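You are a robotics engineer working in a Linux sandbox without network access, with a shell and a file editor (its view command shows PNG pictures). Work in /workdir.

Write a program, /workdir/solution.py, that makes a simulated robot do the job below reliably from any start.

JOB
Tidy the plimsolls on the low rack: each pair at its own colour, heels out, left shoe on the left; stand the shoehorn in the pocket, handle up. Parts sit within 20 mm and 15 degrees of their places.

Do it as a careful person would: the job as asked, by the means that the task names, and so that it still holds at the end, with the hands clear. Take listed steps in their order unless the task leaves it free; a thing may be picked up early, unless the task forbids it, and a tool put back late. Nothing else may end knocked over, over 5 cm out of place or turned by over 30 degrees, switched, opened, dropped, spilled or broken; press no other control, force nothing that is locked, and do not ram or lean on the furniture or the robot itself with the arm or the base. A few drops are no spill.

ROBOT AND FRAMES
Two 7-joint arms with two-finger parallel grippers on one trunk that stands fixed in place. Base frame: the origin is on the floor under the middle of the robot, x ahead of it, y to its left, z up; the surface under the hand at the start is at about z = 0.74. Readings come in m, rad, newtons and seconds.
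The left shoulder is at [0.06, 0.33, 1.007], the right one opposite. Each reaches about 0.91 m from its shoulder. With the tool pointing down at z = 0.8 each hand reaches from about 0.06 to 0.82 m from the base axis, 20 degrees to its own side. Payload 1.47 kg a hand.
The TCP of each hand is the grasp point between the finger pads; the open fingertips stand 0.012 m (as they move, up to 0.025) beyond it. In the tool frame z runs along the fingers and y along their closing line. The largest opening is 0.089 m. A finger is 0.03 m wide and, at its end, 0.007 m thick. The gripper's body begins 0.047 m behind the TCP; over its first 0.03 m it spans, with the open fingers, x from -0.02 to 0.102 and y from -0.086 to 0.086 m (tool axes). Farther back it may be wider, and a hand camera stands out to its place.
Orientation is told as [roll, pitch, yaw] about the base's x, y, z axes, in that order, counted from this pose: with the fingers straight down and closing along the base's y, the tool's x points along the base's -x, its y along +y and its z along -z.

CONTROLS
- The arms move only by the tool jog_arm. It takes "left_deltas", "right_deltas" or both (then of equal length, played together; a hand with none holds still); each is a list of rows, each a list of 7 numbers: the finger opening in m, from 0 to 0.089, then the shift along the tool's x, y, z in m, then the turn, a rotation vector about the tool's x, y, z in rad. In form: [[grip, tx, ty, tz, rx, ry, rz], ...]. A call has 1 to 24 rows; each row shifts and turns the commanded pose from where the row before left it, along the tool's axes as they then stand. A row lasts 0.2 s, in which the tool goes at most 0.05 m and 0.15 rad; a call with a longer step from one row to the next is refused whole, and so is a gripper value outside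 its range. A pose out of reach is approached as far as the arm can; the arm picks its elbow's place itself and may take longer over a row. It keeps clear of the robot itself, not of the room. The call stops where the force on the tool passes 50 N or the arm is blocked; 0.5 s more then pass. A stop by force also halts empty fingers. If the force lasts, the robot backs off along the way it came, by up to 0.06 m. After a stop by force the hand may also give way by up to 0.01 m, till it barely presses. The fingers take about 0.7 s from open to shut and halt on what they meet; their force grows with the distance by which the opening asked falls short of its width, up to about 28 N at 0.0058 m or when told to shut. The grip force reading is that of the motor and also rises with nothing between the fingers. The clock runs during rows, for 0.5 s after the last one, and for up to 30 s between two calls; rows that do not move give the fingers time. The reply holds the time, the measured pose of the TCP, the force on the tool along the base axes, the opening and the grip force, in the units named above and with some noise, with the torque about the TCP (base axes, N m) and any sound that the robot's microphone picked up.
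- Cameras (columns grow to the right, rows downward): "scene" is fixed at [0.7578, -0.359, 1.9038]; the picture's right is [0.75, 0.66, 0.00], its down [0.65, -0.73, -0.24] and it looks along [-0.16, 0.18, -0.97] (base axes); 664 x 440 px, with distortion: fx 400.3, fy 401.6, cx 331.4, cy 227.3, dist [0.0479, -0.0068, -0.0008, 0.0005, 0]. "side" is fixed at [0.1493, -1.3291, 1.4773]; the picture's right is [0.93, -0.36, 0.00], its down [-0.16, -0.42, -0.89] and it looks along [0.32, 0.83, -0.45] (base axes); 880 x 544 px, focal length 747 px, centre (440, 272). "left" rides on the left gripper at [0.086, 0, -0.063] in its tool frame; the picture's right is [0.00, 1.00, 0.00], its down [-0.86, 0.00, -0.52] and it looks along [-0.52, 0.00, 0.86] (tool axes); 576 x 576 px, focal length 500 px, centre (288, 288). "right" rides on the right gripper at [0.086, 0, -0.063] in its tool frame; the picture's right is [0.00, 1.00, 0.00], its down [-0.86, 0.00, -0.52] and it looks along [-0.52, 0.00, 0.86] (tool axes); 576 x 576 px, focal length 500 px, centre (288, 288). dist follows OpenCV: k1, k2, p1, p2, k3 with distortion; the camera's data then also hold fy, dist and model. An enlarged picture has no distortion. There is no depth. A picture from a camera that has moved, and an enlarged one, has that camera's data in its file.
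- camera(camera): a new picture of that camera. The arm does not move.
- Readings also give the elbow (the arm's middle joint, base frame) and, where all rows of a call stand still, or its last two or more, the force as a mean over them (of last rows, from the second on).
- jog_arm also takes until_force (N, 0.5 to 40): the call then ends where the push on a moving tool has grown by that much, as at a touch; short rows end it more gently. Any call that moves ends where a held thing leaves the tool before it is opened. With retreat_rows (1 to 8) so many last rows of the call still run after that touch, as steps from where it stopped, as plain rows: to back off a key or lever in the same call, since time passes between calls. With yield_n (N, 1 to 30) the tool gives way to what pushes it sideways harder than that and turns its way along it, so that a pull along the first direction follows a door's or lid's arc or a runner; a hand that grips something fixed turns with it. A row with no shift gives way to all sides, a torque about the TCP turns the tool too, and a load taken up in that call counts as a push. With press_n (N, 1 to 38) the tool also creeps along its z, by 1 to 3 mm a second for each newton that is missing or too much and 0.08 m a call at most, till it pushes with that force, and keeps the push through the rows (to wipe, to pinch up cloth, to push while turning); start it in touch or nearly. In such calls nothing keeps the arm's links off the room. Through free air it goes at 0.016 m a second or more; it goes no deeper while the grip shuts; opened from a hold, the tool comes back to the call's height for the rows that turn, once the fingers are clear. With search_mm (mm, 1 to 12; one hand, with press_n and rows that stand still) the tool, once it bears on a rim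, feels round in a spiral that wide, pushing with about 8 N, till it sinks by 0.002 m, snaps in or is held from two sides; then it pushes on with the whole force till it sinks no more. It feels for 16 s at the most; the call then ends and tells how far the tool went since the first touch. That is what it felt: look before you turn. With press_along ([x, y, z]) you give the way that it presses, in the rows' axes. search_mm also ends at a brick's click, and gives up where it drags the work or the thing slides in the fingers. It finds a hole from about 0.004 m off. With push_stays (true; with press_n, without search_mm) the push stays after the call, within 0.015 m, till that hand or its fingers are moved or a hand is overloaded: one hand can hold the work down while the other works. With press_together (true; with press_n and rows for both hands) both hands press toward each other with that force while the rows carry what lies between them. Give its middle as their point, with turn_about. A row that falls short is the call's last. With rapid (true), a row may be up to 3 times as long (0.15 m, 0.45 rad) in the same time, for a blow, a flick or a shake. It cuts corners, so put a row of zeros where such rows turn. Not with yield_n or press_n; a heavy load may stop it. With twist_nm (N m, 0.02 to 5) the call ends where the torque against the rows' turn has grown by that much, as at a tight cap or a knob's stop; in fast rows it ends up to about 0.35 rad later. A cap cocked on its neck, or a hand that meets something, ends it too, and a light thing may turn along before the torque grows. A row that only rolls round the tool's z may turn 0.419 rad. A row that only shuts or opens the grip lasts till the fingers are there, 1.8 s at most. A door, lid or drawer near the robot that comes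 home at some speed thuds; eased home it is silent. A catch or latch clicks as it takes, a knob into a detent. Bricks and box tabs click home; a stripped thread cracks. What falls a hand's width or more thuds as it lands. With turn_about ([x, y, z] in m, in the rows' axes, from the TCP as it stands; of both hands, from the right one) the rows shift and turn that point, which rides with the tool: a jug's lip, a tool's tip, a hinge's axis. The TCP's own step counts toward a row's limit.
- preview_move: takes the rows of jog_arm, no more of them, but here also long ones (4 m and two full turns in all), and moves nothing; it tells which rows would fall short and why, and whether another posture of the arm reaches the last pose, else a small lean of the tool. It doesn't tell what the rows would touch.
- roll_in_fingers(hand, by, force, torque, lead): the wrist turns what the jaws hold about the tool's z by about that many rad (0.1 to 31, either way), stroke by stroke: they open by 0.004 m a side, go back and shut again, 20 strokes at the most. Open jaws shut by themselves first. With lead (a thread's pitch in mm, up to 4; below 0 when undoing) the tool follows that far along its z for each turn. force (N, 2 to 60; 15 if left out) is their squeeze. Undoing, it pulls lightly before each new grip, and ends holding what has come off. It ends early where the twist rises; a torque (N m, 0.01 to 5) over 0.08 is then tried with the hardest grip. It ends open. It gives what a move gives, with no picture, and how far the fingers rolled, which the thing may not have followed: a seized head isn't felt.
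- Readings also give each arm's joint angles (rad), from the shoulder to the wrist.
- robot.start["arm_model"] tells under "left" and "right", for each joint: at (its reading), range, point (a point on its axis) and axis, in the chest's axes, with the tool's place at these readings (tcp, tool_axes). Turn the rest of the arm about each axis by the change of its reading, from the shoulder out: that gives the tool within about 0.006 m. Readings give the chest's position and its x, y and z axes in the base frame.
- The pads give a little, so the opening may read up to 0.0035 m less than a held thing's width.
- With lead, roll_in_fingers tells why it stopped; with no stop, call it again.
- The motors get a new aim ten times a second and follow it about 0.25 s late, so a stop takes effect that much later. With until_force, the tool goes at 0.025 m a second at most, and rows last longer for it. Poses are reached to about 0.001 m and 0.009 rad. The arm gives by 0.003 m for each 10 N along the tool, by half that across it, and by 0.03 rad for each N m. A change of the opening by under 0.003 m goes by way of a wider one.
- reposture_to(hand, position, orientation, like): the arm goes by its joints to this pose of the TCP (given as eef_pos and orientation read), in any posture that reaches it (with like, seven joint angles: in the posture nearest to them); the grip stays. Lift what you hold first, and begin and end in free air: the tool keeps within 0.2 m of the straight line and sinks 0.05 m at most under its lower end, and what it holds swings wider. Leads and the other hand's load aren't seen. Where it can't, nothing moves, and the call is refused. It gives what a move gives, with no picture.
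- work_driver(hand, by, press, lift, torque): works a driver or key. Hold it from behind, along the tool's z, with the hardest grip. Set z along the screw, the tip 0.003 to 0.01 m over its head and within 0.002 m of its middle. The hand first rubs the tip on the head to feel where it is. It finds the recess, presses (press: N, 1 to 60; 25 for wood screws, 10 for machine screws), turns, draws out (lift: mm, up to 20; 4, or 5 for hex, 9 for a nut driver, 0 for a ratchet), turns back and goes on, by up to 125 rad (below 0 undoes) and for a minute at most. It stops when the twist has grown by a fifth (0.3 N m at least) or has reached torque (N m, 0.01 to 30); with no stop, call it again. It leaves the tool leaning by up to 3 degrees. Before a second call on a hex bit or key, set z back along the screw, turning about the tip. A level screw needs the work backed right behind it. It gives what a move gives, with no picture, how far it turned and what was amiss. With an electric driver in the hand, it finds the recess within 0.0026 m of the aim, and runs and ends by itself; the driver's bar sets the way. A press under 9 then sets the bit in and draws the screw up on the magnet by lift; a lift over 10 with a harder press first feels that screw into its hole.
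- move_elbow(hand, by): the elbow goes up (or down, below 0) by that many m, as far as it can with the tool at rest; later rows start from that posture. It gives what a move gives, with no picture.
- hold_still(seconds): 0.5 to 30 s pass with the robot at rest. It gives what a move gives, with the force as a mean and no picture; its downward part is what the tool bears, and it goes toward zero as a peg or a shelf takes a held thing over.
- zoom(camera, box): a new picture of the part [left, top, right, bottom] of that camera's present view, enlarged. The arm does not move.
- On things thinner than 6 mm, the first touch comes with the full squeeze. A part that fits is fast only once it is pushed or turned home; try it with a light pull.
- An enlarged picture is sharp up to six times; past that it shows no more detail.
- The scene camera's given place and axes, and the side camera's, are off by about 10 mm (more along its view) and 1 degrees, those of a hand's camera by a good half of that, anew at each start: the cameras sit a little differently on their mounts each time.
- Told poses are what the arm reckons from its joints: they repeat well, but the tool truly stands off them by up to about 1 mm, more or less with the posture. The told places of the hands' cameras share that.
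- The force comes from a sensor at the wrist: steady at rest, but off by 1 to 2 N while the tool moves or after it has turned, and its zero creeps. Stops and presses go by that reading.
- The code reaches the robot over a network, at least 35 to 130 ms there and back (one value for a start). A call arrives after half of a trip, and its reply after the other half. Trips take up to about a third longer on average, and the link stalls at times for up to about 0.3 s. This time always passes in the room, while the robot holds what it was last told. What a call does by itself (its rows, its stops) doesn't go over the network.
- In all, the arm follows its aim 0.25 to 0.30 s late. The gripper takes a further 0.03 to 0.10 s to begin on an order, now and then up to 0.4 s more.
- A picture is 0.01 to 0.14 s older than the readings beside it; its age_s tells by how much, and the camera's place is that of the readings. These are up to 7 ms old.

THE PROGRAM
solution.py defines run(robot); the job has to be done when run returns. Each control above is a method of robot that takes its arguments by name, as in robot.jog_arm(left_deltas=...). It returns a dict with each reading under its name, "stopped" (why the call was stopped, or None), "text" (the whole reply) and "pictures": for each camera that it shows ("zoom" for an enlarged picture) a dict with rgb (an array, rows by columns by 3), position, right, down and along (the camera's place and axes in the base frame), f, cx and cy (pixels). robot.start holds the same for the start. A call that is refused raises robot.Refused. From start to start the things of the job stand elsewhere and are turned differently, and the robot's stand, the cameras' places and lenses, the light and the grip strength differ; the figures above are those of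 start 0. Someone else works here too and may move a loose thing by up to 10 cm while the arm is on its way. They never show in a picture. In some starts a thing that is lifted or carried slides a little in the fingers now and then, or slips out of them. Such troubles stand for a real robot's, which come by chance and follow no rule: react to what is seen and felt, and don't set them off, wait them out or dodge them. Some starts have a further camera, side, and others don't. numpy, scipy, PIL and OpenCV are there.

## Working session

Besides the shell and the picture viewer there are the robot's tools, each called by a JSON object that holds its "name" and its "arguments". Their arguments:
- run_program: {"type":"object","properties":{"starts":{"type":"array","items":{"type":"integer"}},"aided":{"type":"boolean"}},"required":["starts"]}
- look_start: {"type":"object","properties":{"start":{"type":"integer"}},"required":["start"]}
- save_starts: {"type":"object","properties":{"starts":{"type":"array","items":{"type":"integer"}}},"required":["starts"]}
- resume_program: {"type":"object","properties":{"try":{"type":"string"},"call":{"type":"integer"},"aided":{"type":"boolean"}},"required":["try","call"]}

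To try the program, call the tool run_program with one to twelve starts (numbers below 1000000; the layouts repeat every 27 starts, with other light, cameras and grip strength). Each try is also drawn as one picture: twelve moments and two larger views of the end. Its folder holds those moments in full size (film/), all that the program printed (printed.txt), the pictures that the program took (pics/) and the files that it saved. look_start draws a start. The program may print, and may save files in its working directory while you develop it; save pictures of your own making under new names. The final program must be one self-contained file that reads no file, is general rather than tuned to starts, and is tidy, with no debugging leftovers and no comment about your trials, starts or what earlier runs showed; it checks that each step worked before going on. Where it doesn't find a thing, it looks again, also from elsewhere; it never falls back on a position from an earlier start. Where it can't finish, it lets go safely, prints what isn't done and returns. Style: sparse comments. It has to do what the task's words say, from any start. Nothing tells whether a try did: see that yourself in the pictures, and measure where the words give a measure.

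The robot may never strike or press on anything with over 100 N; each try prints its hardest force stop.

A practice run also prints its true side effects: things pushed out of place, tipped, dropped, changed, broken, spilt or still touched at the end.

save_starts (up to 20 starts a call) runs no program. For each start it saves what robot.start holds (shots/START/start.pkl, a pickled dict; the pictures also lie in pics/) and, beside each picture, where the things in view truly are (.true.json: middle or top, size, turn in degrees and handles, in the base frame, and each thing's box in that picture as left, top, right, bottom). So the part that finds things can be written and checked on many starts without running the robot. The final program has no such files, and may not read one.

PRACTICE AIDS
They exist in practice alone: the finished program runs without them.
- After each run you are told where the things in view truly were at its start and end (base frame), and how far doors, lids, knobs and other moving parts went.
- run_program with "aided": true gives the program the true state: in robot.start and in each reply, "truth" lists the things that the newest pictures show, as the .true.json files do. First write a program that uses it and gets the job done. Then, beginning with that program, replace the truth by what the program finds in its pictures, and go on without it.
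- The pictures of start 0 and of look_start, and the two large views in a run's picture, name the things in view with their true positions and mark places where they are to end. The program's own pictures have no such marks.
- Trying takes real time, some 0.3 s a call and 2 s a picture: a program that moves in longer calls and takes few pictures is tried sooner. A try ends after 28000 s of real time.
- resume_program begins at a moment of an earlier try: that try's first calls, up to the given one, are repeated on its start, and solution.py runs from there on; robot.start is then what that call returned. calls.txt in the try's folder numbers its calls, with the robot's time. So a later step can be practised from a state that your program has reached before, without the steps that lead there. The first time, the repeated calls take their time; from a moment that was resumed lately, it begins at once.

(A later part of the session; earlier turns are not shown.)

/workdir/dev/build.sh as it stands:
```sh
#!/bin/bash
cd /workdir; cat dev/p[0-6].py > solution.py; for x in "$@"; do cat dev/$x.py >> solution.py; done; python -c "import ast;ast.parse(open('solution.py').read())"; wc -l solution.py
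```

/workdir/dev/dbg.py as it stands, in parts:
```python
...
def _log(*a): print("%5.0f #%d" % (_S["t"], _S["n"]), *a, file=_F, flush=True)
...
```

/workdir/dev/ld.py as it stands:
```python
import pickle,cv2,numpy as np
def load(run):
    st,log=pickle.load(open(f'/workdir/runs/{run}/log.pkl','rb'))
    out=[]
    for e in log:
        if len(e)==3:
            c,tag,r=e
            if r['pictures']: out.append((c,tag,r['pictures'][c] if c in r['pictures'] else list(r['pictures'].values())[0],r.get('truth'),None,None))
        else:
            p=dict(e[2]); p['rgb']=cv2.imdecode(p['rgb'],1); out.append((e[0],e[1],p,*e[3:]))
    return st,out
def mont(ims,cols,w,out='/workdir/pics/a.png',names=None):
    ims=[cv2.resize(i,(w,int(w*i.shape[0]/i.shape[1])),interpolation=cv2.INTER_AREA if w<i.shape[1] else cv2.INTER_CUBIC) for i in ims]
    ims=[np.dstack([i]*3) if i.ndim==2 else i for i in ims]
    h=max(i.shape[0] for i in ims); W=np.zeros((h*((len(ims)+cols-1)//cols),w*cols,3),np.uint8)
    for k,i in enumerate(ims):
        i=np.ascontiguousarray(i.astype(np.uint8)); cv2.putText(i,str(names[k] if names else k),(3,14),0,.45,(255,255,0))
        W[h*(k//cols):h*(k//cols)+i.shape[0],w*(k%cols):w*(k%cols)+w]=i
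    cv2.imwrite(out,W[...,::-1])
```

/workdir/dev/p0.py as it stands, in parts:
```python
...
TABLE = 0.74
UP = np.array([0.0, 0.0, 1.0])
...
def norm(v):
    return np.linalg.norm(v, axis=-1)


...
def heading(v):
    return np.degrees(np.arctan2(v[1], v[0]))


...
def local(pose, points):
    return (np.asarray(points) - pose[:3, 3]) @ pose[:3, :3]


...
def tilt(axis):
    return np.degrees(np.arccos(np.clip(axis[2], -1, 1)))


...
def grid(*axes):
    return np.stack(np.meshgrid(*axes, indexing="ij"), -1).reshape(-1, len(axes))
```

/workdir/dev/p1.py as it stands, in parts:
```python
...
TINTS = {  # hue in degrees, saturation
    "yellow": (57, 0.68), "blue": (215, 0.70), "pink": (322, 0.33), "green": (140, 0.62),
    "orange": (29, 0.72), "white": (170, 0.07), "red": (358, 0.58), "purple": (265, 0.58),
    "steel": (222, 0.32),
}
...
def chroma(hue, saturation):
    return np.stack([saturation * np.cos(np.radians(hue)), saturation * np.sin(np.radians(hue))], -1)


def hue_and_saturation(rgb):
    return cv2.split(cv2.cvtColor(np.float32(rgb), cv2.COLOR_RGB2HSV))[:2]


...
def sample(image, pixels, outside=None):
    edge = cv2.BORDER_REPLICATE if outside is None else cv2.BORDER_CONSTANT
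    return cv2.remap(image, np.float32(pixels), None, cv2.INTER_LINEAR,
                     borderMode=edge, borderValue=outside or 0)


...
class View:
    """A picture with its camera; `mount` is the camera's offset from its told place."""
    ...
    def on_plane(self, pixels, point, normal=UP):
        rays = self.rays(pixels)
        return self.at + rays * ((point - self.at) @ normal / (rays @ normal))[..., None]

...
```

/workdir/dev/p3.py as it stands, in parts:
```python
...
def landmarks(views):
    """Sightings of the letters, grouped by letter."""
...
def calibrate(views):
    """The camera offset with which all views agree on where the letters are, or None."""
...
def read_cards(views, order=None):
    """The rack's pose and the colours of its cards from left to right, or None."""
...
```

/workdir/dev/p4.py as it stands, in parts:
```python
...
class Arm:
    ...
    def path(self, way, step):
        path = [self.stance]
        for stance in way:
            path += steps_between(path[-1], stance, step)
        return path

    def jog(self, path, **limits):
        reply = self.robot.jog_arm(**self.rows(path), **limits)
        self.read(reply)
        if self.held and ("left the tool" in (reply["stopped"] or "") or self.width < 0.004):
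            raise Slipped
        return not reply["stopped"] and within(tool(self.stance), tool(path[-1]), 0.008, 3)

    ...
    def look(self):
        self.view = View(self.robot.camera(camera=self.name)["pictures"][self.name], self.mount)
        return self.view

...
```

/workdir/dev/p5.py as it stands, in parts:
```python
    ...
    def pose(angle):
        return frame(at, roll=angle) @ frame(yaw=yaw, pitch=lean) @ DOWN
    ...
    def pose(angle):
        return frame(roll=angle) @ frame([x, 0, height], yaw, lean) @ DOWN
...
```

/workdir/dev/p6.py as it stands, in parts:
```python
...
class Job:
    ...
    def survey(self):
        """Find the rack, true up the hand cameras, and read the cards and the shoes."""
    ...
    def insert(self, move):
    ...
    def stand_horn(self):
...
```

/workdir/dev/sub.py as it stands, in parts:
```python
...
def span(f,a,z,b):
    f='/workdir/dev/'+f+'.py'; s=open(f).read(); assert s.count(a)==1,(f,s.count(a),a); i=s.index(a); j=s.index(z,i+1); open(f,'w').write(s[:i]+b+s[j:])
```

View /workdir/runs/020_start8012/film.png

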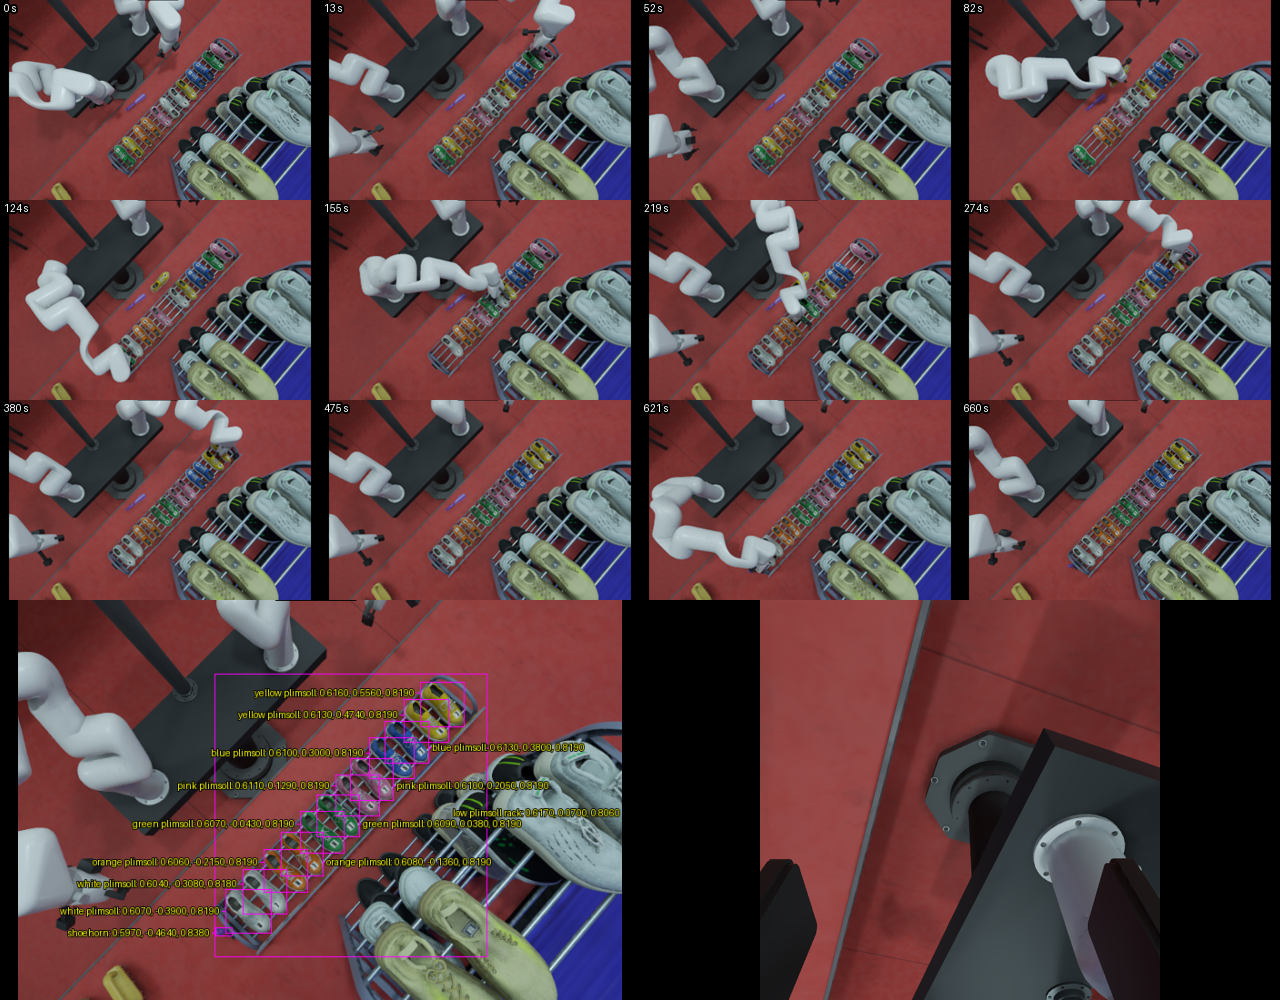

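```bash
cd /workdir; cp solution.py dev/solution_020.py; ls runs/020_start8012 runs/020_start8012/film; cat runs/020_start8012/printed.txt | head; cut -d' ' -f4- runs/020_start8012/calls.txt | sort | uniq -c
```

```text
runs/020_start8012:
calls.txt
film
film.png
pics
printed.txt
solution.py

runs/020_start8012/film:
00_0s.png
01_13s.png
02_52s.png
03_82s.png
04_124s.png
05_155s.png
06_219s.png
07_274s.png
08_380s.png
09_475s.png
10_621s.png
11_660s.png
All plimsolls and the shoehorn are in place.
    111 camera
    269 jog_arm
     20 preview_move
      5 reposture_to
```

```bash
cd /workdir && for r in runs/01[2479]_*; do echo "== $r"; awk '/regauge/{g=$0} /blade in True/{getline a; sub(/.* F /,"",a); p=substr(g,index(g,"true")) " | " substr(a,1,34); f=1} f&&/horn stands/{print p " -> " substr($0,index($0,"stands")); f=0}' $r/trace.txt; done | cut -c1-200
```

```text
== runs/012_start10
true [0.692, -0.328, 0.977] y-94.0 t1 d[-1. -1.  1.] | [0.1, 0.0, -0.5]  -> stands False true [0.681, -0.328, 0.838] y-105.0 t12 d[10. -2.  5.]
true [0.691, -0.328, 0.978] y87.0 t1 d[-1. -1. -0.] | [0.3, 0.3, -0.2]  -> stands False true [0.683, -0.336, 0.838] y84.0 t11 d[8. 6. 5.]
true [0.692, -0.329, 0.977] y94.0 t1 d[-1. -0.  1.] | [-0.7, -0.3, -0.2]  -> stands True true [0.684, -0.339, 0.837] y93.0 t12 d[7. 9. 6.]
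== runs/012_start12
true [0.627, -0.392, 0.978] y-95.0 t1 d[0. 0. 1.] | [0.2, -0.1, -0.3]  -> stands True true [0.631, -0.392, 0.839] y-96.0 t4 d[-3. -3.  4.]
== runs/012_start22
true [0.68, -0.404, 0.976] y-90.0 t0 d[0. 0. 1.] | [-0.1, 0.1, 0.0]  -> stands True true [0.684, -0.404, 0.839] y-91.0 t5 d[-5. -4.  4.]
== runs/012_start25
true [0.603, 0.407, 0.976] y100.0 t1 d[ 1. -0.  2.] | [0.1, -0.1, -0.2]  -> stands False true [0.591, 0.408, 0.838] y106.0 t11 d[11.  2.  5.]
true [0.6, 0.408, 0.978] y-95.0 t1 d[ 1.  0. -0.] | [0.0, -0.2, -0.5]  -> stands True true [0.6, 0.416, 0.839] y-95.0 t3 d[ 2. -6.  4.]
== runs/012_start26
true [0.606, 0.703, 0.978] y78.0 t2 d[ 0. -0.  3.] | [0.3, 1.6, -0.4]  -> stands True true [0.606, 0.701, 0.839] y78.0 t0 d[-0.  1.  4.]
== runs/012_start6
true [0.53, -0.478, 0.976] y96.0 t1 d[-1. -0.  2.] | [-0.1, 0.2, -0.2]  -> stands True true [0.54, -0.489, 0.837] y90.0 t12 d[-9.  9.  6.]
== runs/014_start11
true [0.613, -0.393, 0.978] y-88.0 t1 d[ 1. -1.  0.] | [0.5, 0.2, 0.2] stopped in row 16  -> stands True true [0.622, -0.394, 0.838] y-77.0 t11 d[-9. -3.  5.]
== runs/014_start15
true [0.58, -0.442, 0.977] y-81.0 t0 d[-1.  0.  1.] | [0.1, 0.0, 0.1] stopped in row 15  -> stands True true [0.581, -0.442, 0.839] y-80.0 t2 d[-1. -4.  4.]
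== runs/014_start19
true [0.698, -0.549, 0.978] y100.0 t1 d[2. 0. 0.] | [-0.3, -0.1, 1.0] stopped in row 1 -> stands True true [0.698, -0.56, 0.839] y95.0 t5 d[-0.  8.  4.]
== runs/014_start24
true [0.624, -0.403, 0.975] y-84.0 t1 d[-1.  0.  2.] | [0.0, 0.0, 0.3] stopped in row 15  -> stands True true [0.628, -0.403, 0.839] y-84.0 t4 d[-4. -3.  4.]
== runs/014_start4
true [0.577, -0.425, 0.978] y-90.0 t1 d[-0. -0.  0.] | [0.2, 0.2, 0.3] stopped in row 16  -> stands True true [0.58, -0.426, 0.839] y-89.0 t3 d[-3. -2.  4.]
== runs/014_start52
true [0.602, 0.406, 0.978] y84.0 t1 d[1. 1. 2.] | [0.0, 0.3, 0.4] stopped in row 15  -> stands True true [0.598, 0.406, 0.839] y85.0 t2 d[4. 4. 4.]
== runs/017_start52
true [0.602, 0.406, 0.977] y-88.0 t0 d[ 0.  1. -0.] | [0.1, 0.1, 0.7] stopped in row 16  -> stands True true [0.602, 0.419, 0.838] y-90.0 t9 d[-0. -9.  5.]
== runs/019_start11
true [0.611, -0.395, 0.975] y-82.0 t2 d[ 2. -1.  2.] | [0.0, 0.2, 0.3] stopped in row 16  -> stands True true [0.603, -0.395, 0.838] y-79.0 t10 d[10. -2.  5.]
```

```bash
cd /workdir && cat > dev/x2.py <<'E'


def _hs(arm):
    arm.look(); t = [t for t in _S["truth"] if t["name"] == "shoehorn"]
    if not t: return "?"
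    t = t[0]; d = (local(_J[0].rack, t["centre"]) - _J[0].pocket) * 1000
    return "x%.0f y%.0f tw%.0f t%d" % (d[0], d[1], (t["yaw"] - heading(_J[0].rack[:, 0])) % 180 - 90, t["tilt"])
_J = []
_fingers = Arm.fingers
def _f(arm, opening):
    if opening == 0.06 and _J[0].horn.pose is not None and tilt(_J[0].horn.pose[:, 0]) < 5:
        for k in range(3):
            o = [_hs(arm), arm.width]
            arm.opening = arm.width + 0.005; arm.jog([arm.stance] * 9); o.append(_hs(arm))
            arm.opening = 0.06; arm.jog([arm.stance] * 12); o.append(_hs(arm))
            if k == 0: arm.robot.hold_still(seconds=10); o.append(_hs(arm))
            _log("REL", k, *o, sep=" | ") if 0 else _log("REL", k, " | ".join(map(str, o)))
            if k < 2: _fingers(arm, 0)
    else: _fingers(arm, opening)
Arm.fingers = _f
def _work(j):
    _J.append(j); j.survey(); j.stand_horn()
Job.work = _work
Job.finish = lambda j: None
E
dev/build.sh dbg x2
```

```text
1562 solution.py
```

{"name": "run_program", "arguments": {"starts": [10,6,11,8012,4036,25], "aided": true}}

```text
start 10: the program ran to its end; ended at 156 s after 88 calls; force stops 0; side effects: none; picture: runs/021_start10/film.png
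truly, at the start (base frame, m): low plimsoll rack middle [0.676, 0.206, 0.806], turned -88.0 degrees; yellow plimsoll middle [0.666, 0.342, 0.819], turned 4.0 degrees; yellow plimsoll middle [0.683, -0.174, 0.819], turned -179.0 degrees; blue plimsoll middle [0.656, 0.436, 0.819], turned -178.0 degrees; blue plimsoll middle [0.656, 0.514, 0.819], turned 180.0 degrees; pink plimsoll middle [0.646, 0.688, 0.819], turned -175.0 degrees; pink plimsoll middle [0.674, 0.092, 0.819], turned 1.0 degrees; green plimsoll middle [0.686, -0.251, 0.819], turned -175.0 degrees; green plimsoll middle [0.656, 0.608, 0.819], turned 4.0 degrees; orange plimsoll middle [0.679, -0.079, 0.819], turned -178.0 degrees; orange plimsoll middle [0.678, -0.002, 0.819], turned -180.0 degrees; white plimsoll middle [0.67, 0.172, 0.818], turned -179.0 degrees; white plimsoll middle [0.669, 0.264, 0.819], turned 0.0 degrees; shoehorn middle [0.492, -0.205, 0.747], turned -80.0 degrees
truly, at the end (base frame, m): low plimsoll rack middle [0.676, 0.206, 0.806], turned -88.0 degrees; yellow plimsoll middle [0.666, 0.342, 0.819], turned 4.0 degrees; yellow plimsoll middle [0.683, -0.174, 0.819], turned -179.0 degrees; blue plimsoll middle [0.656, 0.436, 0.819], turned -178.0 degrees; blue plimsoll middle [0.656, 0.514, 0.819], turned 180.0 degrees; pink plimsoll middle [0.646, 0.688, 0.819], turned -175.0 degrees; pink plimsoll middle [0.674, 0.092, 0.819], turned 1.0 degrees; green plimsoll middle [0.686, -0.251, 0.819], turned -175.0 degrees; green plimsoll middle [0.656, 0.608, 0.819], turned 4.0 degrees; orange plimsoll middle [0.679, -0.079, 0.819], turned -178.0 degrees; orange plimsoll middle [0.678, -0.002, 0.819], turned -180.0 degrees; white plimsoll middle [0.67, 0.172, 0.818], turned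 -179.0 degrees; white plimsoll middle [0.669, 0.264, 0.819], turned 0.0 degrees; shoehorn middle [0.69, -0.327, 0.839], turned -98.0 degrees
{'straighten': 2, 'moves': 1} real 167 events 0

start 6: the program ran to its end; ended at 189 s after 108 calls; force stops 0; side effects: none; picture: runs/021_start6/film.png
truly, at the start (base frame, m): low plimsoll rack middle [0.536, 0.056, 0.806], turned -90.0 degrees; yellow plimsoll middle [0.53, 0.193, 0.819], turned 2.0 degrees; yellow plimsoll middle [0.53, -0.323, 0.819], turned 179.0 degrees; blue plimsoll middle [0.524, 0.287, 0.819], turned 180.0 degrees; blue plimsoll middle [0.526, 0.365, 0.819], turned 178.0 degrees; pink plimsoll middle [0.523, 0.539, 0.819], turned -177.0 degrees; pink plimsoll middle [0.53, -0.057, 0.819], turned -1.0 degrees; green plimsoll middle [0.53, -0.401, 0.819], turned -177.0 degrees; green plimsoll middle [0.53, 0.459, 0.819], turned 2.0 degrees; orange plimsoll middle [0.529, -0.229, 0.819], turned -180.0 degrees; orange plimsoll middle [0.53, -0.151, 0.819], turned 178.0 degrees; white plimsoll middle [0.529, 0.023, 0.818], turned 179.0 degrees; white plimsoll middle [0.531, 0.115, 0.819], turned -2.0 degrees; shoehorn middle [0.371, -0.181, 0.747], turned -75.0 degrees
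truly, at the end (base frame, m): low plimsoll rack middle [0.536, 0.056, 0.806], turned -90.0 degrees; yellow plimsoll middle [0.53, 0.193, 0.819], turned 2.0 degrees; yellow plimsoll middle [0.53, -0.323, 0.819], turned 179.0 degrees; blue plimsoll middle [0.524, 0.287, 0.819], turned 180.0 degrees; blue plimsoll middle [0.526, 0.365, 0.819], turned 178.0 degrees; pink plimsoll middle [0.523, 0.539, 0.819], turned -177.0 degrees; pink plimsoll middle [0.53, -0.057, 0.819], turned -1.0 degrees; green plimsoll middle [0.53, -0.401, 0.819], turned -177.0 degrees; green plimsoll middle [0.53, 0.459, 0.819], turned 2.0 degrees; orange plimsoll middle [0.529, -0.229, 0.819], turned -180.0 degrees; orange plimsoll middle [0.53, -0.151, 0.819], turned 178.0 degrees; white plimsoll middle [0.529, 0.023, 0.818], turned 179.0 degrees; white plimsoll middle [0.531, 0.115, 0.819], turned -2.0 degrees; shoehorn middle [0.532, -0.477, 0.839], turned -95.0 degrees
{'straighten': 2, 'moves': 2} real 210 events 0

start 11: the program ran to its end; ended at 168 s after 91 calls; force stops 0; side effects: none; picture: runs/021_start11/film.png
truly, at the start (base frame, m): low plimsoll rack middle [0.624, 0.139, 0.806], turned -91.0 degrees; yellow plimsoll middle [0.621, 0.276, 0.819], turned 1.0 degrees; yellow plimsoll middle [0.612, -0.24, 0.819], turned 178.0 degrees; blue plimsoll middle [0.616, 0.37, 0.819], turned 179.0 degrees; blue plimsoll middle [0.619, 0.448, 0.819], turned 177.0 degrees; pink plimsoll middle [0.618, 0.622, 0.819], turned -178.0 degrees; pink plimsoll middle [0.616, 0.026, 0.819], turned -2.0 degrees; green plimsoll middle [0.611, -0.318, 0.819], turned -178.0 degrees; green plimsoll middle [0.624, 0.542, 0.819], turned 1.0 degrees; orange plimsoll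 middle [0.612, -0.146, 0.819], turned 179.0 degrees; orange plimsoll middle [0.615, -0.068, 0.819], turned 177.0 degrees; white plimsoll middle [0.617, 0.106, 0.818], turned 178.0 degrees; white plimsoll middle [0.62, 0.198, 0.819], turned -3.0 degrees; shoehorn middle [0.442, -0.243, 0.747], turned -119.0 degrees
truly, at the end (base frame, m): low plimsoll rack middle [0.624, 0.139, 0.806], turned -91.0 degrees; yellow plimsoll middle [0.621, 0.276, 0.819], turned 1.0 degrees; yellow plimsoll middle [0.612, -0.24, 0.819], turned 178.0 degrees; blue plimsoll middle [0.616, 0.37, 0.819], turned 179.0 degrees; blue plimsoll middle [0.619, 0.448, 0.819], turned 177.0 degrees; pink plimsoll middle [0.618, 0.622, 0.819], turned -178.0 degrees; pink plimsoll middle [0.616, 0.026, 0.819], turned -2.0 degrees; green plimsoll middle [0.611, -0.318, 0.819], turned -178.0 degrees; green plimsoll middle [0.624, 0.542, 0.819], turned 1.0 degrees; orange plimsoll middle [0.612, -0.146, 0.819], turned 179.0 degrees; orange plimsoll middle [0.615, -0.068, 0.819], turned 177.0 degrees; white plimsoll middle [0.617, 0.106, 0.818], turned 178.0 degrees; white plimsoll middle [0.62, 0.198, 0.819], turned -3.0 degrees; shoehorn middle [0.613, -0.393, 0.839], turned -88.0 degrees
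{'straighten': 4, 'moves': 1} real 174 events 0

start 8012: the program ran to its end; ended at 161 s after 90 calls; force stops 0; side effects: none; picture: runs/021_start8012/film.png
truly, at the start (base frame, m): low plimsoll rack middle [0.617, 0.07, 0.806], turned -90.0 degrees; yellow plimsoll middle [0.613, 0.207, 0.819], turned 1.0 degrees; yellow plimsoll middle [0.607, -0.309, 0.819], turned 179.0 degrees; blue plimsoll middle [0.608, 0.301, 0.819], turned 179.0 degrees; blue plimsoll middle [0.611, 0.379, 0.819], turned 177.0 degrees; pink plimsoll middle [0.609, 0.553, 0.819], turned -178.0 degrees; pink plimsoll middle [0.61, -0.043, 0.819], turned -2.0 degrees; green plimsoll middle [0.605, -0.387, 0.819], turned -178.0 degrees; green plimsoll middle [0.616, 0.473, 0.819], turned 1.0 degrees; orange plimsoll middle [0.606, -0.215, 0.819], turned 180.0 degrees; orange plimsoll middle [0.609, -0.137, 0.819], turned 177.0 degrees; white plimsoll middle [0.61, 0.037, 0.818], turned 178.0 degrees; white plimsoll middle [0.613, 0.129, 0.819], turned -3.0 degrees; shoehorn middle [0.41, -0.09, 0.747], turned -96.0 degrees
truly, at the end (base frame, m): low plimsoll rack middle [0.617, 0.07, 0.806], turned -90.0 degrees; yellow plimsoll middle [0.613, 0.207, 0.819], turned 1.0 degrees; yellow plimsoll middle [0.607, -0.309, 0.819], turned 179.0 degrees; blue plimsoll middle [0.608, 0.301, 0.819], turned 179.0 degrees; blue plimsoll middle [0.611, 0.379, 0.819], turned 177.0 degrees; pink plimsoll middle [0.609, 0.553, 0.819], turned -178.0 degrees; pink plimsoll middle [0.61, -0.043, 0.819], turned -2.0 degrees; green plimsoll middle [0.605, -0.387, 0.819], turned -178.0 degrees; green plimsoll middle [0.616, 0.473, 0.819], turned 1.0 degrees; orange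 plimsoll middle [0.606, -0.215, 0.819], turned 180.0 degrees; orange plimsoll middle [0.609, -0.137, 0.819], turned 177.0 degrees; white plimsoll middle [0.61, 0.037, 0.818], turned 178.0 degrees; white plimsoll middle [0.613, 0.129, 0.819], turned -3.0 degrees; shoehorn middle [0.606, -0.465, 0.84], turned -98.0 degrees
{'straighten': 3, 'moves': 1} real 174 events 1

start 4036: the program ran to its end; ended at 151 s after 90 calls; force stops 0; side effects: none; picture: runs/021_start4036/film.png
truly, at the start (base frame, m): low plimsoll rack middle [0.562, 0.198, 0.806], turned -91.0 degrees; yellow plimsoll middle [0.559, 0.335, 0.819], turned 1.0 degrees; yellow plimsoll middle [0.548, -0.181, 0.819], turned 178.0 degrees; blue plimsoll middle [0.554, 0.429, 0.819], turned 178.0 degrees; blue plimsoll middle [0.558, 0.507, 0.819], turned 177.0 degrees; pink plimsoll middle [0.558, 0.681, 0.819], turned -178.0 degrees; pink plimsoll middle [0.553, 0.085, 0.819], turned -2.0 degrees; green plimsoll middle [0.546, -0.259, 0.819], turned -179.0 degrees; green plimsoll middle [0.564, 0.601, 0.819], turned 1.0 degrees; orange plimsoll middle [0.548, -0.087, 0.819], turned 179.0 degrees; orange plimsoll middle [0.552, -0.009, 0.819], turned 177.0 degrees; white plimsoll middle [0.554, 0.165, 0.818], turned 178.0 degrees; white plimsoll middle [0.558, 0.257, 0.819], turned -3.0 degrees; shoehorn middle [0.394, -0.102, 0.747], turned -100.0 degrees
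truly, at the end (base frame, m): low plimsoll rack middle [0.562, 0.198, 0.806], turned -91.0 degrees; yellow plimsoll middle [0.559, 0.335, 0.819], turned 1.0 degrees; yellow plimsoll middle [0.548, -0.181, 0.819], turned 178.0 degrees; blue plimsoll middle [0.554, 0.429, 0.819], turned 178.0 degrees; blue plimsoll middle [0.558, 0.507, 0.819], turned 177.0 degrees; pink plimsoll middle [0.558, 0.681, 0.819], turned -178.0 degrees; pink plimsoll middle [0.553, 0.085, 0.819], turned -2.0 degrees; green plimsoll middle [0.546, -0.259, 0.819], turned -179.0 degrees; green plimsoll middle [0.564, 0.601, 0.819], turned 1.0 degrees; orange plimsoll middle [0.548, -0.087, 0.819], turned 179.0 degrees; orange plimsoll middle [0.552, -0.009, 0.819], turned 177.0 degrees; white plimsoll middle [0.554, 0.165, 0.818], turned 178.0 degrees; white plimsoll middle [0.558, 0.257, 0.819], turned -3.0 degrees; shoehorn middle [0.557, -0.335, 0.838], turned -78.0 degrees
{'straighten': 3, 'moves': 1} real 167 events 0

start 25: the program ran to its end; ended at 160 s after 87 calls; force stops 0; side effects: none; picture: runs/021_start25/film.png
truly, at the start (base frame, m): low plimsoll rack middle [0.594, -0.126, 0.806], turned 90.0 degrees; yellow plimsoll middle [0.599, -0.263, 0.819], turned -179.0 degrees; yellow plimsoll middle [0.603, 0.253, 0.819], turned -1.0 degrees; blue plimsoll middle [0.605, -0.357, 0.819], turned -1.0 degrees; blue plimsoll middle [0.602, -0.435, 0.819], turned -2.0 degrees; pink plimsoll middle [0.604, -0.609, 0.819], turned 2.0 degrees; pink plimsoll middle [0.601, -0.013, 0.819], turned 178.0 degrees; green plimsoll middle [0.604, 0.331, 0.819], turned 2.0 degrees; green plimsoll middle [0.598, -0.529, 0.819], turned -178.0 degrees; orange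 plimsoll middle [0.604, 0.159, 0.819], turned 0.0 degrees; orange plimsoll middle [0.601, 0.081, 0.819], turned -2.0 degrees; white plimsoll middle [0.602, -0.093, 0.818], turned -1.0 degrees; white plimsoll middle [0.599, -0.185, 0.819], turned 178.0 degrees; shoehorn middle [0.397, -0.277, 0.747], turned -97.0 degrees
truly, at the end (base frame, m): low plimsoll rack middle [0.594, -0.126, 0.806], turned 90.0 degrees; yellow plimsoll middle [0.599, -0.263, 0.819], turned -179.0 degrees; yellow plimsoll middle [0.603, 0.253, 0.819], turned -1.0 degrees; blue plimsoll middle [0.605, -0.357, 0.819], turned -1.0 degrees; blue plimsoll middle [0.602, -0.435, 0.819], turned -2.0 degrees; pink plimsoll middle [0.604, -0.609, 0.819], turned 2.0 degrees; pink plimsoll middle [0.601, -0.013, 0.819], turned 178.0 degrees; green plimsoll middle [0.604, 0.331, 0.819], turned 2.0 degrees; green plimsoll middle [0.598, -0.529, 0.819], turned -178.0 degrees; orange plimsoll middle [0.604, 0.159, 0.819], turned 0.0 degrees; orange plimsoll middle [0.601, 0.081, 0.819], turned -2.0 degrees; white plimsoll middle [0.602, -0.093, 0.818], turned -1.0 degrees; white plimsoll middle [0.599, -0.185, 0.819], turned 178.0 degrees; shoehorn middle [0.397, -0.277, 0.747], turned -97.0 degrees
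Stopped: the rack's cards could not be read
{'straighten': 2} real 158 events 0
```

```bash
cd /workdir && cp dev/solution_020.py solution.py; for r in runs/021_*; do echo $r; grep -h "REL\|horn stands" $r/trace.txt | cut -c12-; done
```

```text
runs/021_start10
EL 0 x-0 y1 tw-10 t1 | 0.0204 | x-1 y5 tw-9 t4 | x-4 y5 tw-10 t4 | x-4 y5 tw-10 t4
EL 1 x0 y5 tw-10 t3 | 0.0204 | x0 y5 tw-10 t3 | x0 y5 tw-10 t3
EL 2 x0 y5 tw-10 t3 | 0.0204 | x0 y5 tw-10 t3 | x0 y5 tw-10 t3
 horn stands True true [0.69, -0.327, 0.839] y-98.0 t3 d[ 0. -4.  4.]
runs/021_start11
EL 0 x-1 y2 tw3 t0 | 0.0208 | x-1 y5 tw3 t2 | x-1 y5 tw3 t2 | x-1 y5 tw3 t2
EL 1 x-1 y5 tw3 t2 | 0.0203 | x-1 y5 tw3 t2 | x-1 y5 tw3 t2
EL 2 x-1 y5 tw3 t2 | 0.0203 | x-1 y5 tw3 t2 | x-1 y5 tw3 t2
 horn stands True true [0.613, -0.393, 0.839] y-88.0 t2 d[ 1. -4.  4.]
runs/021_start25
runs/021_start4036
EL 0 x-0 y3 tw4 t1 | 0.0208 | x1 y5 tw3 t2 | x7 y5 tw6 t9 | x7 y5 tw6 t9
EL 1 x-0 y2 tw6 t2 | 0.0204 | x0 y5 tw4 t3 | x8 y4 tw8 t9
EL 2 x-0 y3 tw8 t2 | 0.0204 | x0 y5 tw3 t3 | x7 y4 tw7 t9
 horn stands True true [0.557, -0.335, 0.838] y-78.0 t11 d[-10.  -3.   5.]
runs/021_start6
EL 0 x1 y1 tw-12 t1 | 0.0204 | x0 y5 tw-5 t3 | x0 y5 tw-5 t3 | x0 y5 tw-5 t3
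EL 1 x1 y5 tw-6 t3 | 0.0204 | x0 y5 tw-6 t3 | x0 y5 tw-6 t3
REL 2 x0 y5 tw-5 t3 | 0.0204 | x0 y5 tw-5 t3 | x0 y5 tw-5 t3
  horn stands True true [0.532, -0.477, 0.839] y-95.0 t3 d[-0. -4.  4.]
runs/021_start8012
EL 0 x-1 y2 tw-8 t1 | 0.0205 | x-1 y2 tw-7 t1 | x-1 y2 tw-7 t1 | x-1 y2 tw-7 t1
EL 1 x-1 y2 tw-7 t1 | 0.0205 | x-1 y2 tw-7 t1 | x-1 y2 tw-7 t1
EL 2 x-1 y2 tw-7 t1 | 0.0205 | x-1 y2 tw-7 t1 | x-1 y2 tw-7 t1
 horn stands True true [0.606, -0.465, 0.84] y-98.0 t1 d[ 1. -1.  3.]
```

```bash
cd /workdir && sed -n 56,141p dev/p3.py; sed -n '/def letters/,$p' dev/p1.py | tail -14; python - <<'E'
import sys; sys.path.insert(0,'/workdir/dev')
from env import *
fs=sorted(glob.glob('runs/021_start25/pics/*.png')); fs=[f for f in fs if '/000' not in f]
mont([cv2.imread(f)[...,::-1].copy() for f in fs[2:14]],6,300)
E
```

```text
def landmarks(views):
    """Sightings of the letters, grouped by letter."""
    groups = {}
    for view in views:
        for letter in view.letters:
            level = letter_level(view, letter)
            if level:
                colour = letter.paper if level == CARD_LETTER[1] else letter.around
                groups.setdefault((level, colour, letter.side), []).append((view, letter))
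    return groups


def calibrate(views):
    """The camera offset with which all views agree on where the letters are, or None."""
    groups = {key: seen for key, seen in landmarks(views).items() if len(seen) > 1}
    if sum(map(len, groups.values())) < 16:
        return None

    def scatter(x):
        for view in views:
            view.remount(x[:6])
        out = [x * [0.02, 0.02, 0.02, 0.015, 0.015, 0.015, 0.3]]
        for (level, _, _), seen in groups.items():
            spots = np.array([view.on_plane(letter.at, UP * (TABLE + level + x[6])) for view, letter in seen])
            out.append(np.ravel(spots - np.roll(spots, 1, 0)))
        return np.concatenate(out)

    x = least_squares(scatter, np.zeros(7), loss="soft_l1", f_scale=0.001, x_scale=0.01).x
    x = least_squares(scatter, x, loss="cauchy", f_scale=0.0007, x_scale=0.01).x
    return x[:6] if np.percentile(abs(scatter(x)), 80) < 0.0015 else None


def read_cards(views, order=None):
    """The rack's pose and the colours of its cards from left to right, or None."""
    seen = [(view.on_plane(letter.at + np.outer([0, 0.5, -0.5], letter.span[:, 0]), UP * (TABLE + level)),
             colour, side)
            for (level, colour, side), group in landmarks(views).items() if level == CARD_LETTER[1]
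            for view, letter in group]
    if len({colour for _, colour, _ in seen}) < (4 if order else len(COLOURS)):
        return None
    leftward = unit(np.median([at[2] - at[1] for at, _, _ in seen], 0))
    order = order or sorted(COLOURS, key=lambda c: -np.median([at[0] @ leftward for at, k, _ in seen if k == c]))
    spots = np.array([at[0] for at, _, _ in seen])
    places = np.array([[BOARD, card_middle(order.index(colour)) + SLOTS[side], 0] for _, colour, side in seen])

    def errors(x):
        return (apply(frame([x[0], x[1], TABLE], x[2]), places) - spots)[:, :2].ravel()

    x = least_squares(errors, [*spots.mean(0)[:2], heading(leftward) - 90]).x
    x = least_squares(errors, x, loss="soft_l1", f_scale=0.001).x
    return (frame([x[0], x[1], TABLE], x[2]), order) if np.percentile(abs(errors(x)), 80) < 0.004 else None


def find_pocket(view, rack, expected):
    """The middle of the pocket's dark rim, in the rack's frame, or None."""
    shifts = grid(np.arange(-0.012, 0.012, 0.0005), np.arange(-0.008, 0.008, 0.0005), [0])
    outward = np.sign(expected[1])

    def darkness(grow):
        rim = np.vstack([grid(np.linspace(-0.02, 0.02, 12), [outward * (0.0115 + grow)], [0]),
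                         grid([-0.0235 - grow, 0.0235 + grow], outward * np.linspace(-0.002, 0.009, 6), [0])])
        pixels = view.pixels(apply(rack, expected + shifts[:, None] + rim))
        return 1 - sample(view.maps["red"], pixels).mean(1) / 255

    contrast = darkness(-0.0007) + darkness(-0.002) - darkness(0.0007) - darkness(0.002)
    return expected + shifts[contrast.argmax()] if contrast.max() > 1 else None


def table_depth(views, site):
    """How far the bare table reaches from the rack's middle line toward the robot."""
    depths = np.arange(0.17, 0.30, 0.002)
    spots = apply(site, grid(-depths, np.arange(-0.4, 0.4, 0.02), [0]))
    bare = np.max([sample(v.maps["red"], v.pixels(spots).reshape(len(depths), -1, 2), 0) for v in views], 0).mean(1)
    return depths[np.argmax(np.r_[bare[:-1] < 0.4 * bare[0], True])]


def purple_patches(view, site):
    """Middles of patches on the table that may be the shoehorn."""
    xs, ys = np.arange(-0.35, 0.15, 0.004), np.arange(-0.8, 0.8, 0.004)
    flat = sample(view.maps["purple"], view.pixels(apply(site, grid(xs, ys, [0.008]))).reshape(len(xs), -1, 2), 0)
    _, _, boxes, middles = cv2.connectedComponentsWithStats(np.uint8(flat > 150))
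    return [apply(site, [xs[int(row)], ys[int(column)], 0.008])
            for box, (column, row) in zip(boxes[1:], middles[1:]) if 50 < box[4] < 450]


            window = slice(corner[1], y + h + 30), slice(corner[0], x + w + 30)
            blob = blob_frame(np.uint8(blobs[window] == i))
            if np.linalg.cond(blob[:2, :2]) > 7 or not 6 < area / np.linalg.det(blob) < 12.3:
                continue
            matches = [m for m in (glyph.match(grey[window], blob) for glyph in ALPHABET) if m]
            if matches:
                _, side, at, span = max(matches, key=lambda m: m[0])
                at = at + corner
                found.append(Letter(side, at, span,
                                    self.tint_at(at + grid([-0.34, 0.34], [-0.3, -0.1, 0.1, 0.3]) @ span.T),
                                    self.tint_at(at + grid([-0.63, 0, 0.63], [-0.7, -0.6, 0.6, 0.7]) @ span.T)))
        return found
```

View /workdir/pics/a.png

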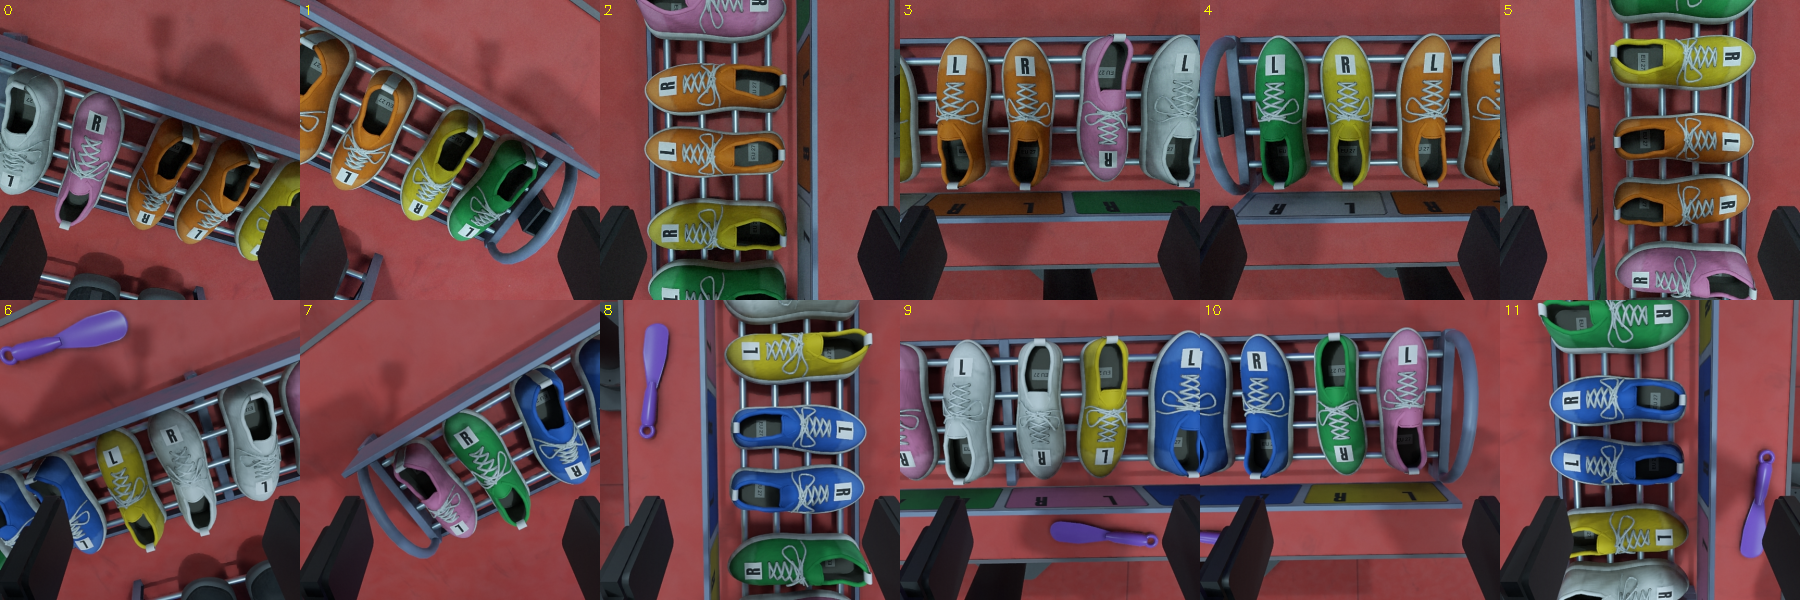

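```bash
cd /workdir && sed -n '/^class Glyph/,/def maps/p' dev/p1.py; cat > dev/h8.py <<'E'
from env import *
def load(f):
    d=json.load(open(f[:-3]+'json')); d['rgb']=cv2.imread(f)[...,::-1].copy(); return View(d)
def files(run): return [f for f in sorted(glob.glob(f'/workdir/runs/{run}/pics/*.png')) if '/000' not in f and 'scene' not in f]
if __name__=='__main__':
  for run,N in (('021_start25',36),('012_start25',24),('014_start52',12),('012_start26',12),('021_start10',12),('021_start6',12)):
    vs=[load(f) for f in files(run)[:N]]
    print(run,{k[1][:2]+k[2]:len(g) for k,g in sorted(landmarks(vs).items()) if k[0]>.1},[calibrate([v for i,v in enumerate(vs) if i%12//6==a]) is not None for a in (0,1)],bool(read_cards(vs)))
  fs=files('021_start25'); mont([load(fs[i]).rgb[280:480] for i in (21,22,33,34)],2,800)
E
python dev/h8.py
```

```text
class Glyph:
    def __init__(self, side):
        ink = np.zeros((400, 400), np.uint8)
        cv2.fillPoly(ink, [np.int32(np.array(o) * 4) for o in GLYPHS[side]], 1)
        ink = cv2.resize(np.float32(ink[10:-10, 50:-50]), (30, 38), interpolation=cv2.INTER_AREA)
        self.side = side
        self.tile = cv2.GaussianBlur(1 - ink, (0, 0), 0.7)
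        back = np.linalg.inv(blob_frame(ink))
        self.turns = np.array([frame(yaw=a)[:3, :3] @ back for a in range(0, 360, 10)])
        spots = grid(range(0, 30, 2), range(0, 38, 2), [1])
        self.spots = spots @ self.turns.transpose(0, 2, 1)
        shades = self.tile[spots[:, 1], spots[:, 0]]
        self.shades = unit(shades - shades.mean())

    def match(self, patch, blob):
        shades = sample(patch, self.spots @ blob[:2].T)
        likeness = unit(shades - shades.mean(1, keepdims=True)) @ self.shades
        if likeness.max() < 0.85:
            return None
        warp = np.float32(blob @ self.turns[likeness.argmax()])[:2]
        try:
            likeness, warp = cv2.findTransformECC(self.tile, patch, warp, cv2.MOTION_AFFINE,
                                                  (3, 30, 1e-4), None, 1)
        except cv2.error:
            return None
        return (likeness, self.side, warp @ [14.5, 18.5, 1], warp[:, :2] * 40) if likeness > 0.93 else None


ALPHABET = [Glyph(side) for side in GLYPHS]


class View:
    """A picture with its camera; `mount` is the camera's offset from its told place."""

    def __init__(self, picture, mount=np.zeros(6)):
        self.rgb = np.ascontiguousarray(picture["rgb"])
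        self.focal = np.array([picture["f"], picture.get("fy", picture["f"])])
        self.centre = np.array([picture["cx"], picture["cy"]]) - 0.5
        self.bend = picture.get("dist")
        u, _, vt = np.linalg.svd(np.array([picture["right"], picture["down"], picture["along"]]).T)
        self.told = u @ vt, np.array(picture["position"])
        self.remount(mount)

    def remount(self, mount):
        axes, at = self.told
        self.at = at + axes @ mount[:3]
        self.axes = axes @ Rotation.from_rotvec(mount[3:]).as_matrix()

    def pixels(self, points):
        seen = (np.asarray(points) - self.at) @ self.axes
        flat = seen[..., :2] / np.maximum(seen[..., 2:], 1e-3)
        if self.bend is not None:
            r2 = np.minimum((flat ** 2).sum(-1, keepdims=True), 1.5)
            flat = flat * (1 + self.bend[0] * r2 + self.bend[1] * r2 ** 2)
        return flat * self.focal + self.centre

    def shows(self, points, margin=0):
        pixels = self.pixels(points)
        return np.all((pixels >= margin) & (pixels < np.array(self.rgb.shape[1::-1]) - margin), -1)

    def rays(self, pixels):
        flat = (np.asarray(pixels) - self.centre) / self.focal
        return unit(flat @ self.axes[:, :2].T + self.axes[:, 2])

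    def on_plane(self, pixels, point, normal=UP):
        rays = self.rays(pixels)
        return self.at + rays * ((point - self.at) @ normal / (rays @ normal))[..., None]

    def tint_at(self, pixels):
        shares = tints(np.median(sample(self.rgb, pixels[None]), 1, keepdims=True))
        return max(shares, key=lambda name: shares[name].item())

    @cached_property
    def maps(self):
021_start25 {'blL': 2, 'blR': 1, 'grL': 3, 'grR': 3, 'orL': 4, 'orR': 4, 'piL': 4, 'piR': 3, 'yeL': 3, 'yeR': 3} [True, True] False
012_start25 {'blL': 1, 'grL': 2, 'grR': 2, 'orL': 2, 'orR': 3, 'piL': 3, 'piR': 2, 'whL': 1, 'yeL': 2, 'yeR': 2} [True, True] True
014_start52 {'blL': 2, 'blR': 2, 'grR': 1, 'orL': 2, 'orR': 4, 'piL': 3, 'piR': 1, 'whL': 3, 'whR': 1, 'yeL': 1, 'yeR': 1} [True, True] True
012_start26 {'blL': 4, 'blR': 3, 'grL': 1, 'grR': 3, 'orL': 2, 'orR': 2, 'piL': 2, 'whL': 3, 'whR': 1, 'yeL': 1, 'yeR': 3} [True, True] True
021_start10 {'blL': 4, 'blR': 3, 'grL': 2, 'grR': 1, 'orL': 3, 'orR': 4, 'piL': 4, 'piR': 2, 'whL': 4, 'whR': 1, 'yeL': 2, 'yeR': 2} [True, True] True
021_start6 {'blL': 3, 'blR': 3, 'grL': 1, 'grR': 2, 'orL': 4, 'orR': 4, 'piL': 4, 'piR': 2, 'whL': 4, 'whR': 2, 'yeL': 2, 'yeR': 2} [True, True] True
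```

View /workdir/pics/a.png

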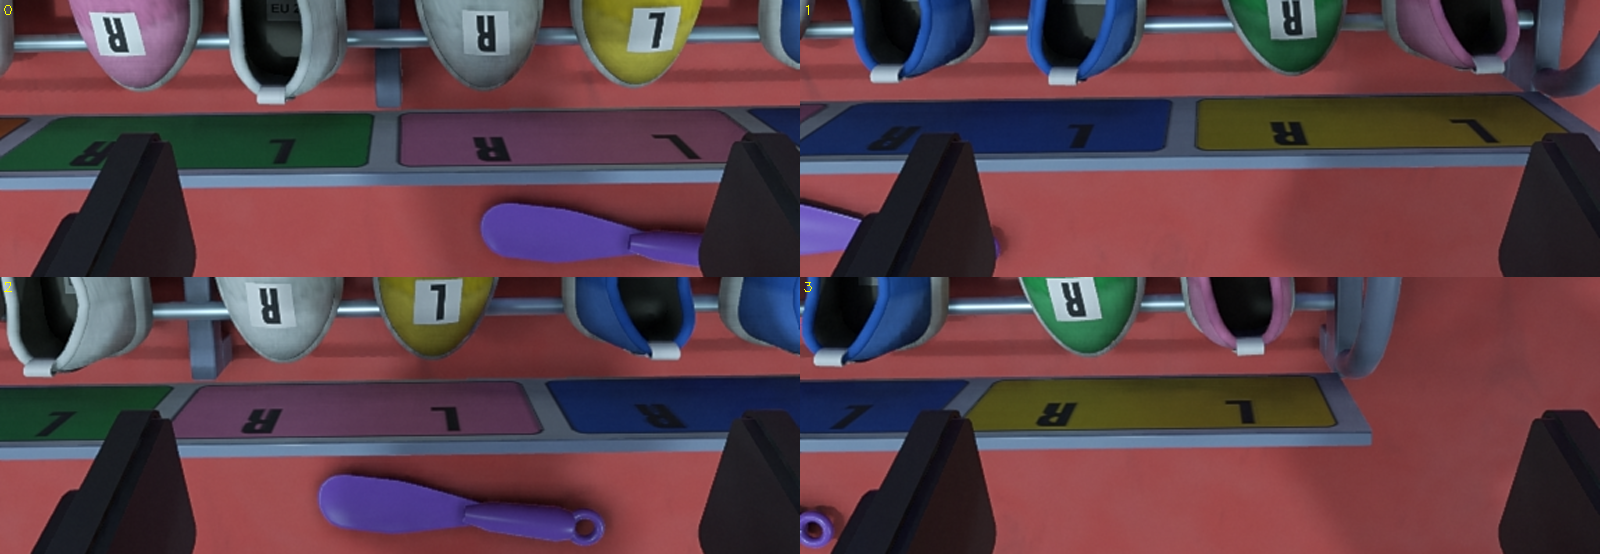

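```bash
cd /workdir && cat > dev/h9.py <<'E'
from h8 import *
runs=['021_start25']+sorted(os.path.basename(p) for p in glob.glob('/workdir/runs/01[24]_*')+glob.glob('/workdir/runs/020_*') if 'start25' not in p)
D=[]
for run in runs[int(sys.argv[1])::2]:
    for i,f in enumerate(files(run)[:12]):
        v=load(f)
        for l in v.letters:
            at=v.on_plane(l.at+np.outer([.5,-.5],l.span[:,0]),UP*(TABLE+.109)); size=norm(at[0]-at[1])/.0332
            g=lambda a,b:np.median(sample(v.rgb,(l.at+grid(a,b)@l.span.T)[None]),1)[0]
            D.append((run,i//6,size>.8,l.side,l.paper,l.around,g([-.34,.34],[-.3,-.1,.1,.3]),g([-.63,0,.63],[-.7,-.6,.6,.7])))
pickle.dump(D,open(f'/tmp/D{sys.argv[1]}.pkl','wb'))
E
export OMP_NUM_THREADS=1; (python dev/h9.py 0 & python dev/h9.py 1; wait); cat > dev/h10.py <<'E'
from env import *
D=sum((pickle.load(open(f'/tmp/D{i}.pkl','rb')) for i in (0,1)),[]); ims=[]
for name,sel in (('card',[d[6] for d in D if d[2]]),('label',[d[6] for d in D if not d[2]]),('around',[d[7] for d in D if not d[2]])):
    im=np.full((600,600,3),255,np.uint8); C=np.array([chroma(*t) for t in TINTS.values()]); g=grid(range(600),range(600))[:,::-1]
    lab=norm((g[:,None]-300)/300-C).argmin(1).reshape(600,600).astype(np.uint8); im[cv2.morphologyEx(lab,cv2.MORPH_GRADIENT,np.ones((2,2)))>0]=120
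    for k,c in zip(TINTS,C): cv2.putText(im,k,tuple((c*300+300).astype(int)),0,.5,(0,0,0))
    for c in sel:
        p=chroma(*hue_and_saturation(c[None,None]))[0,0]*300+300; cv2.circle(im,tuple(p.astype(int)),2,tuple(float(x) for x in c*.8),-1)
    ims.append(im)
mont(ims,3,600)
E
python dev/h10.py
```

```text
(no output)
```

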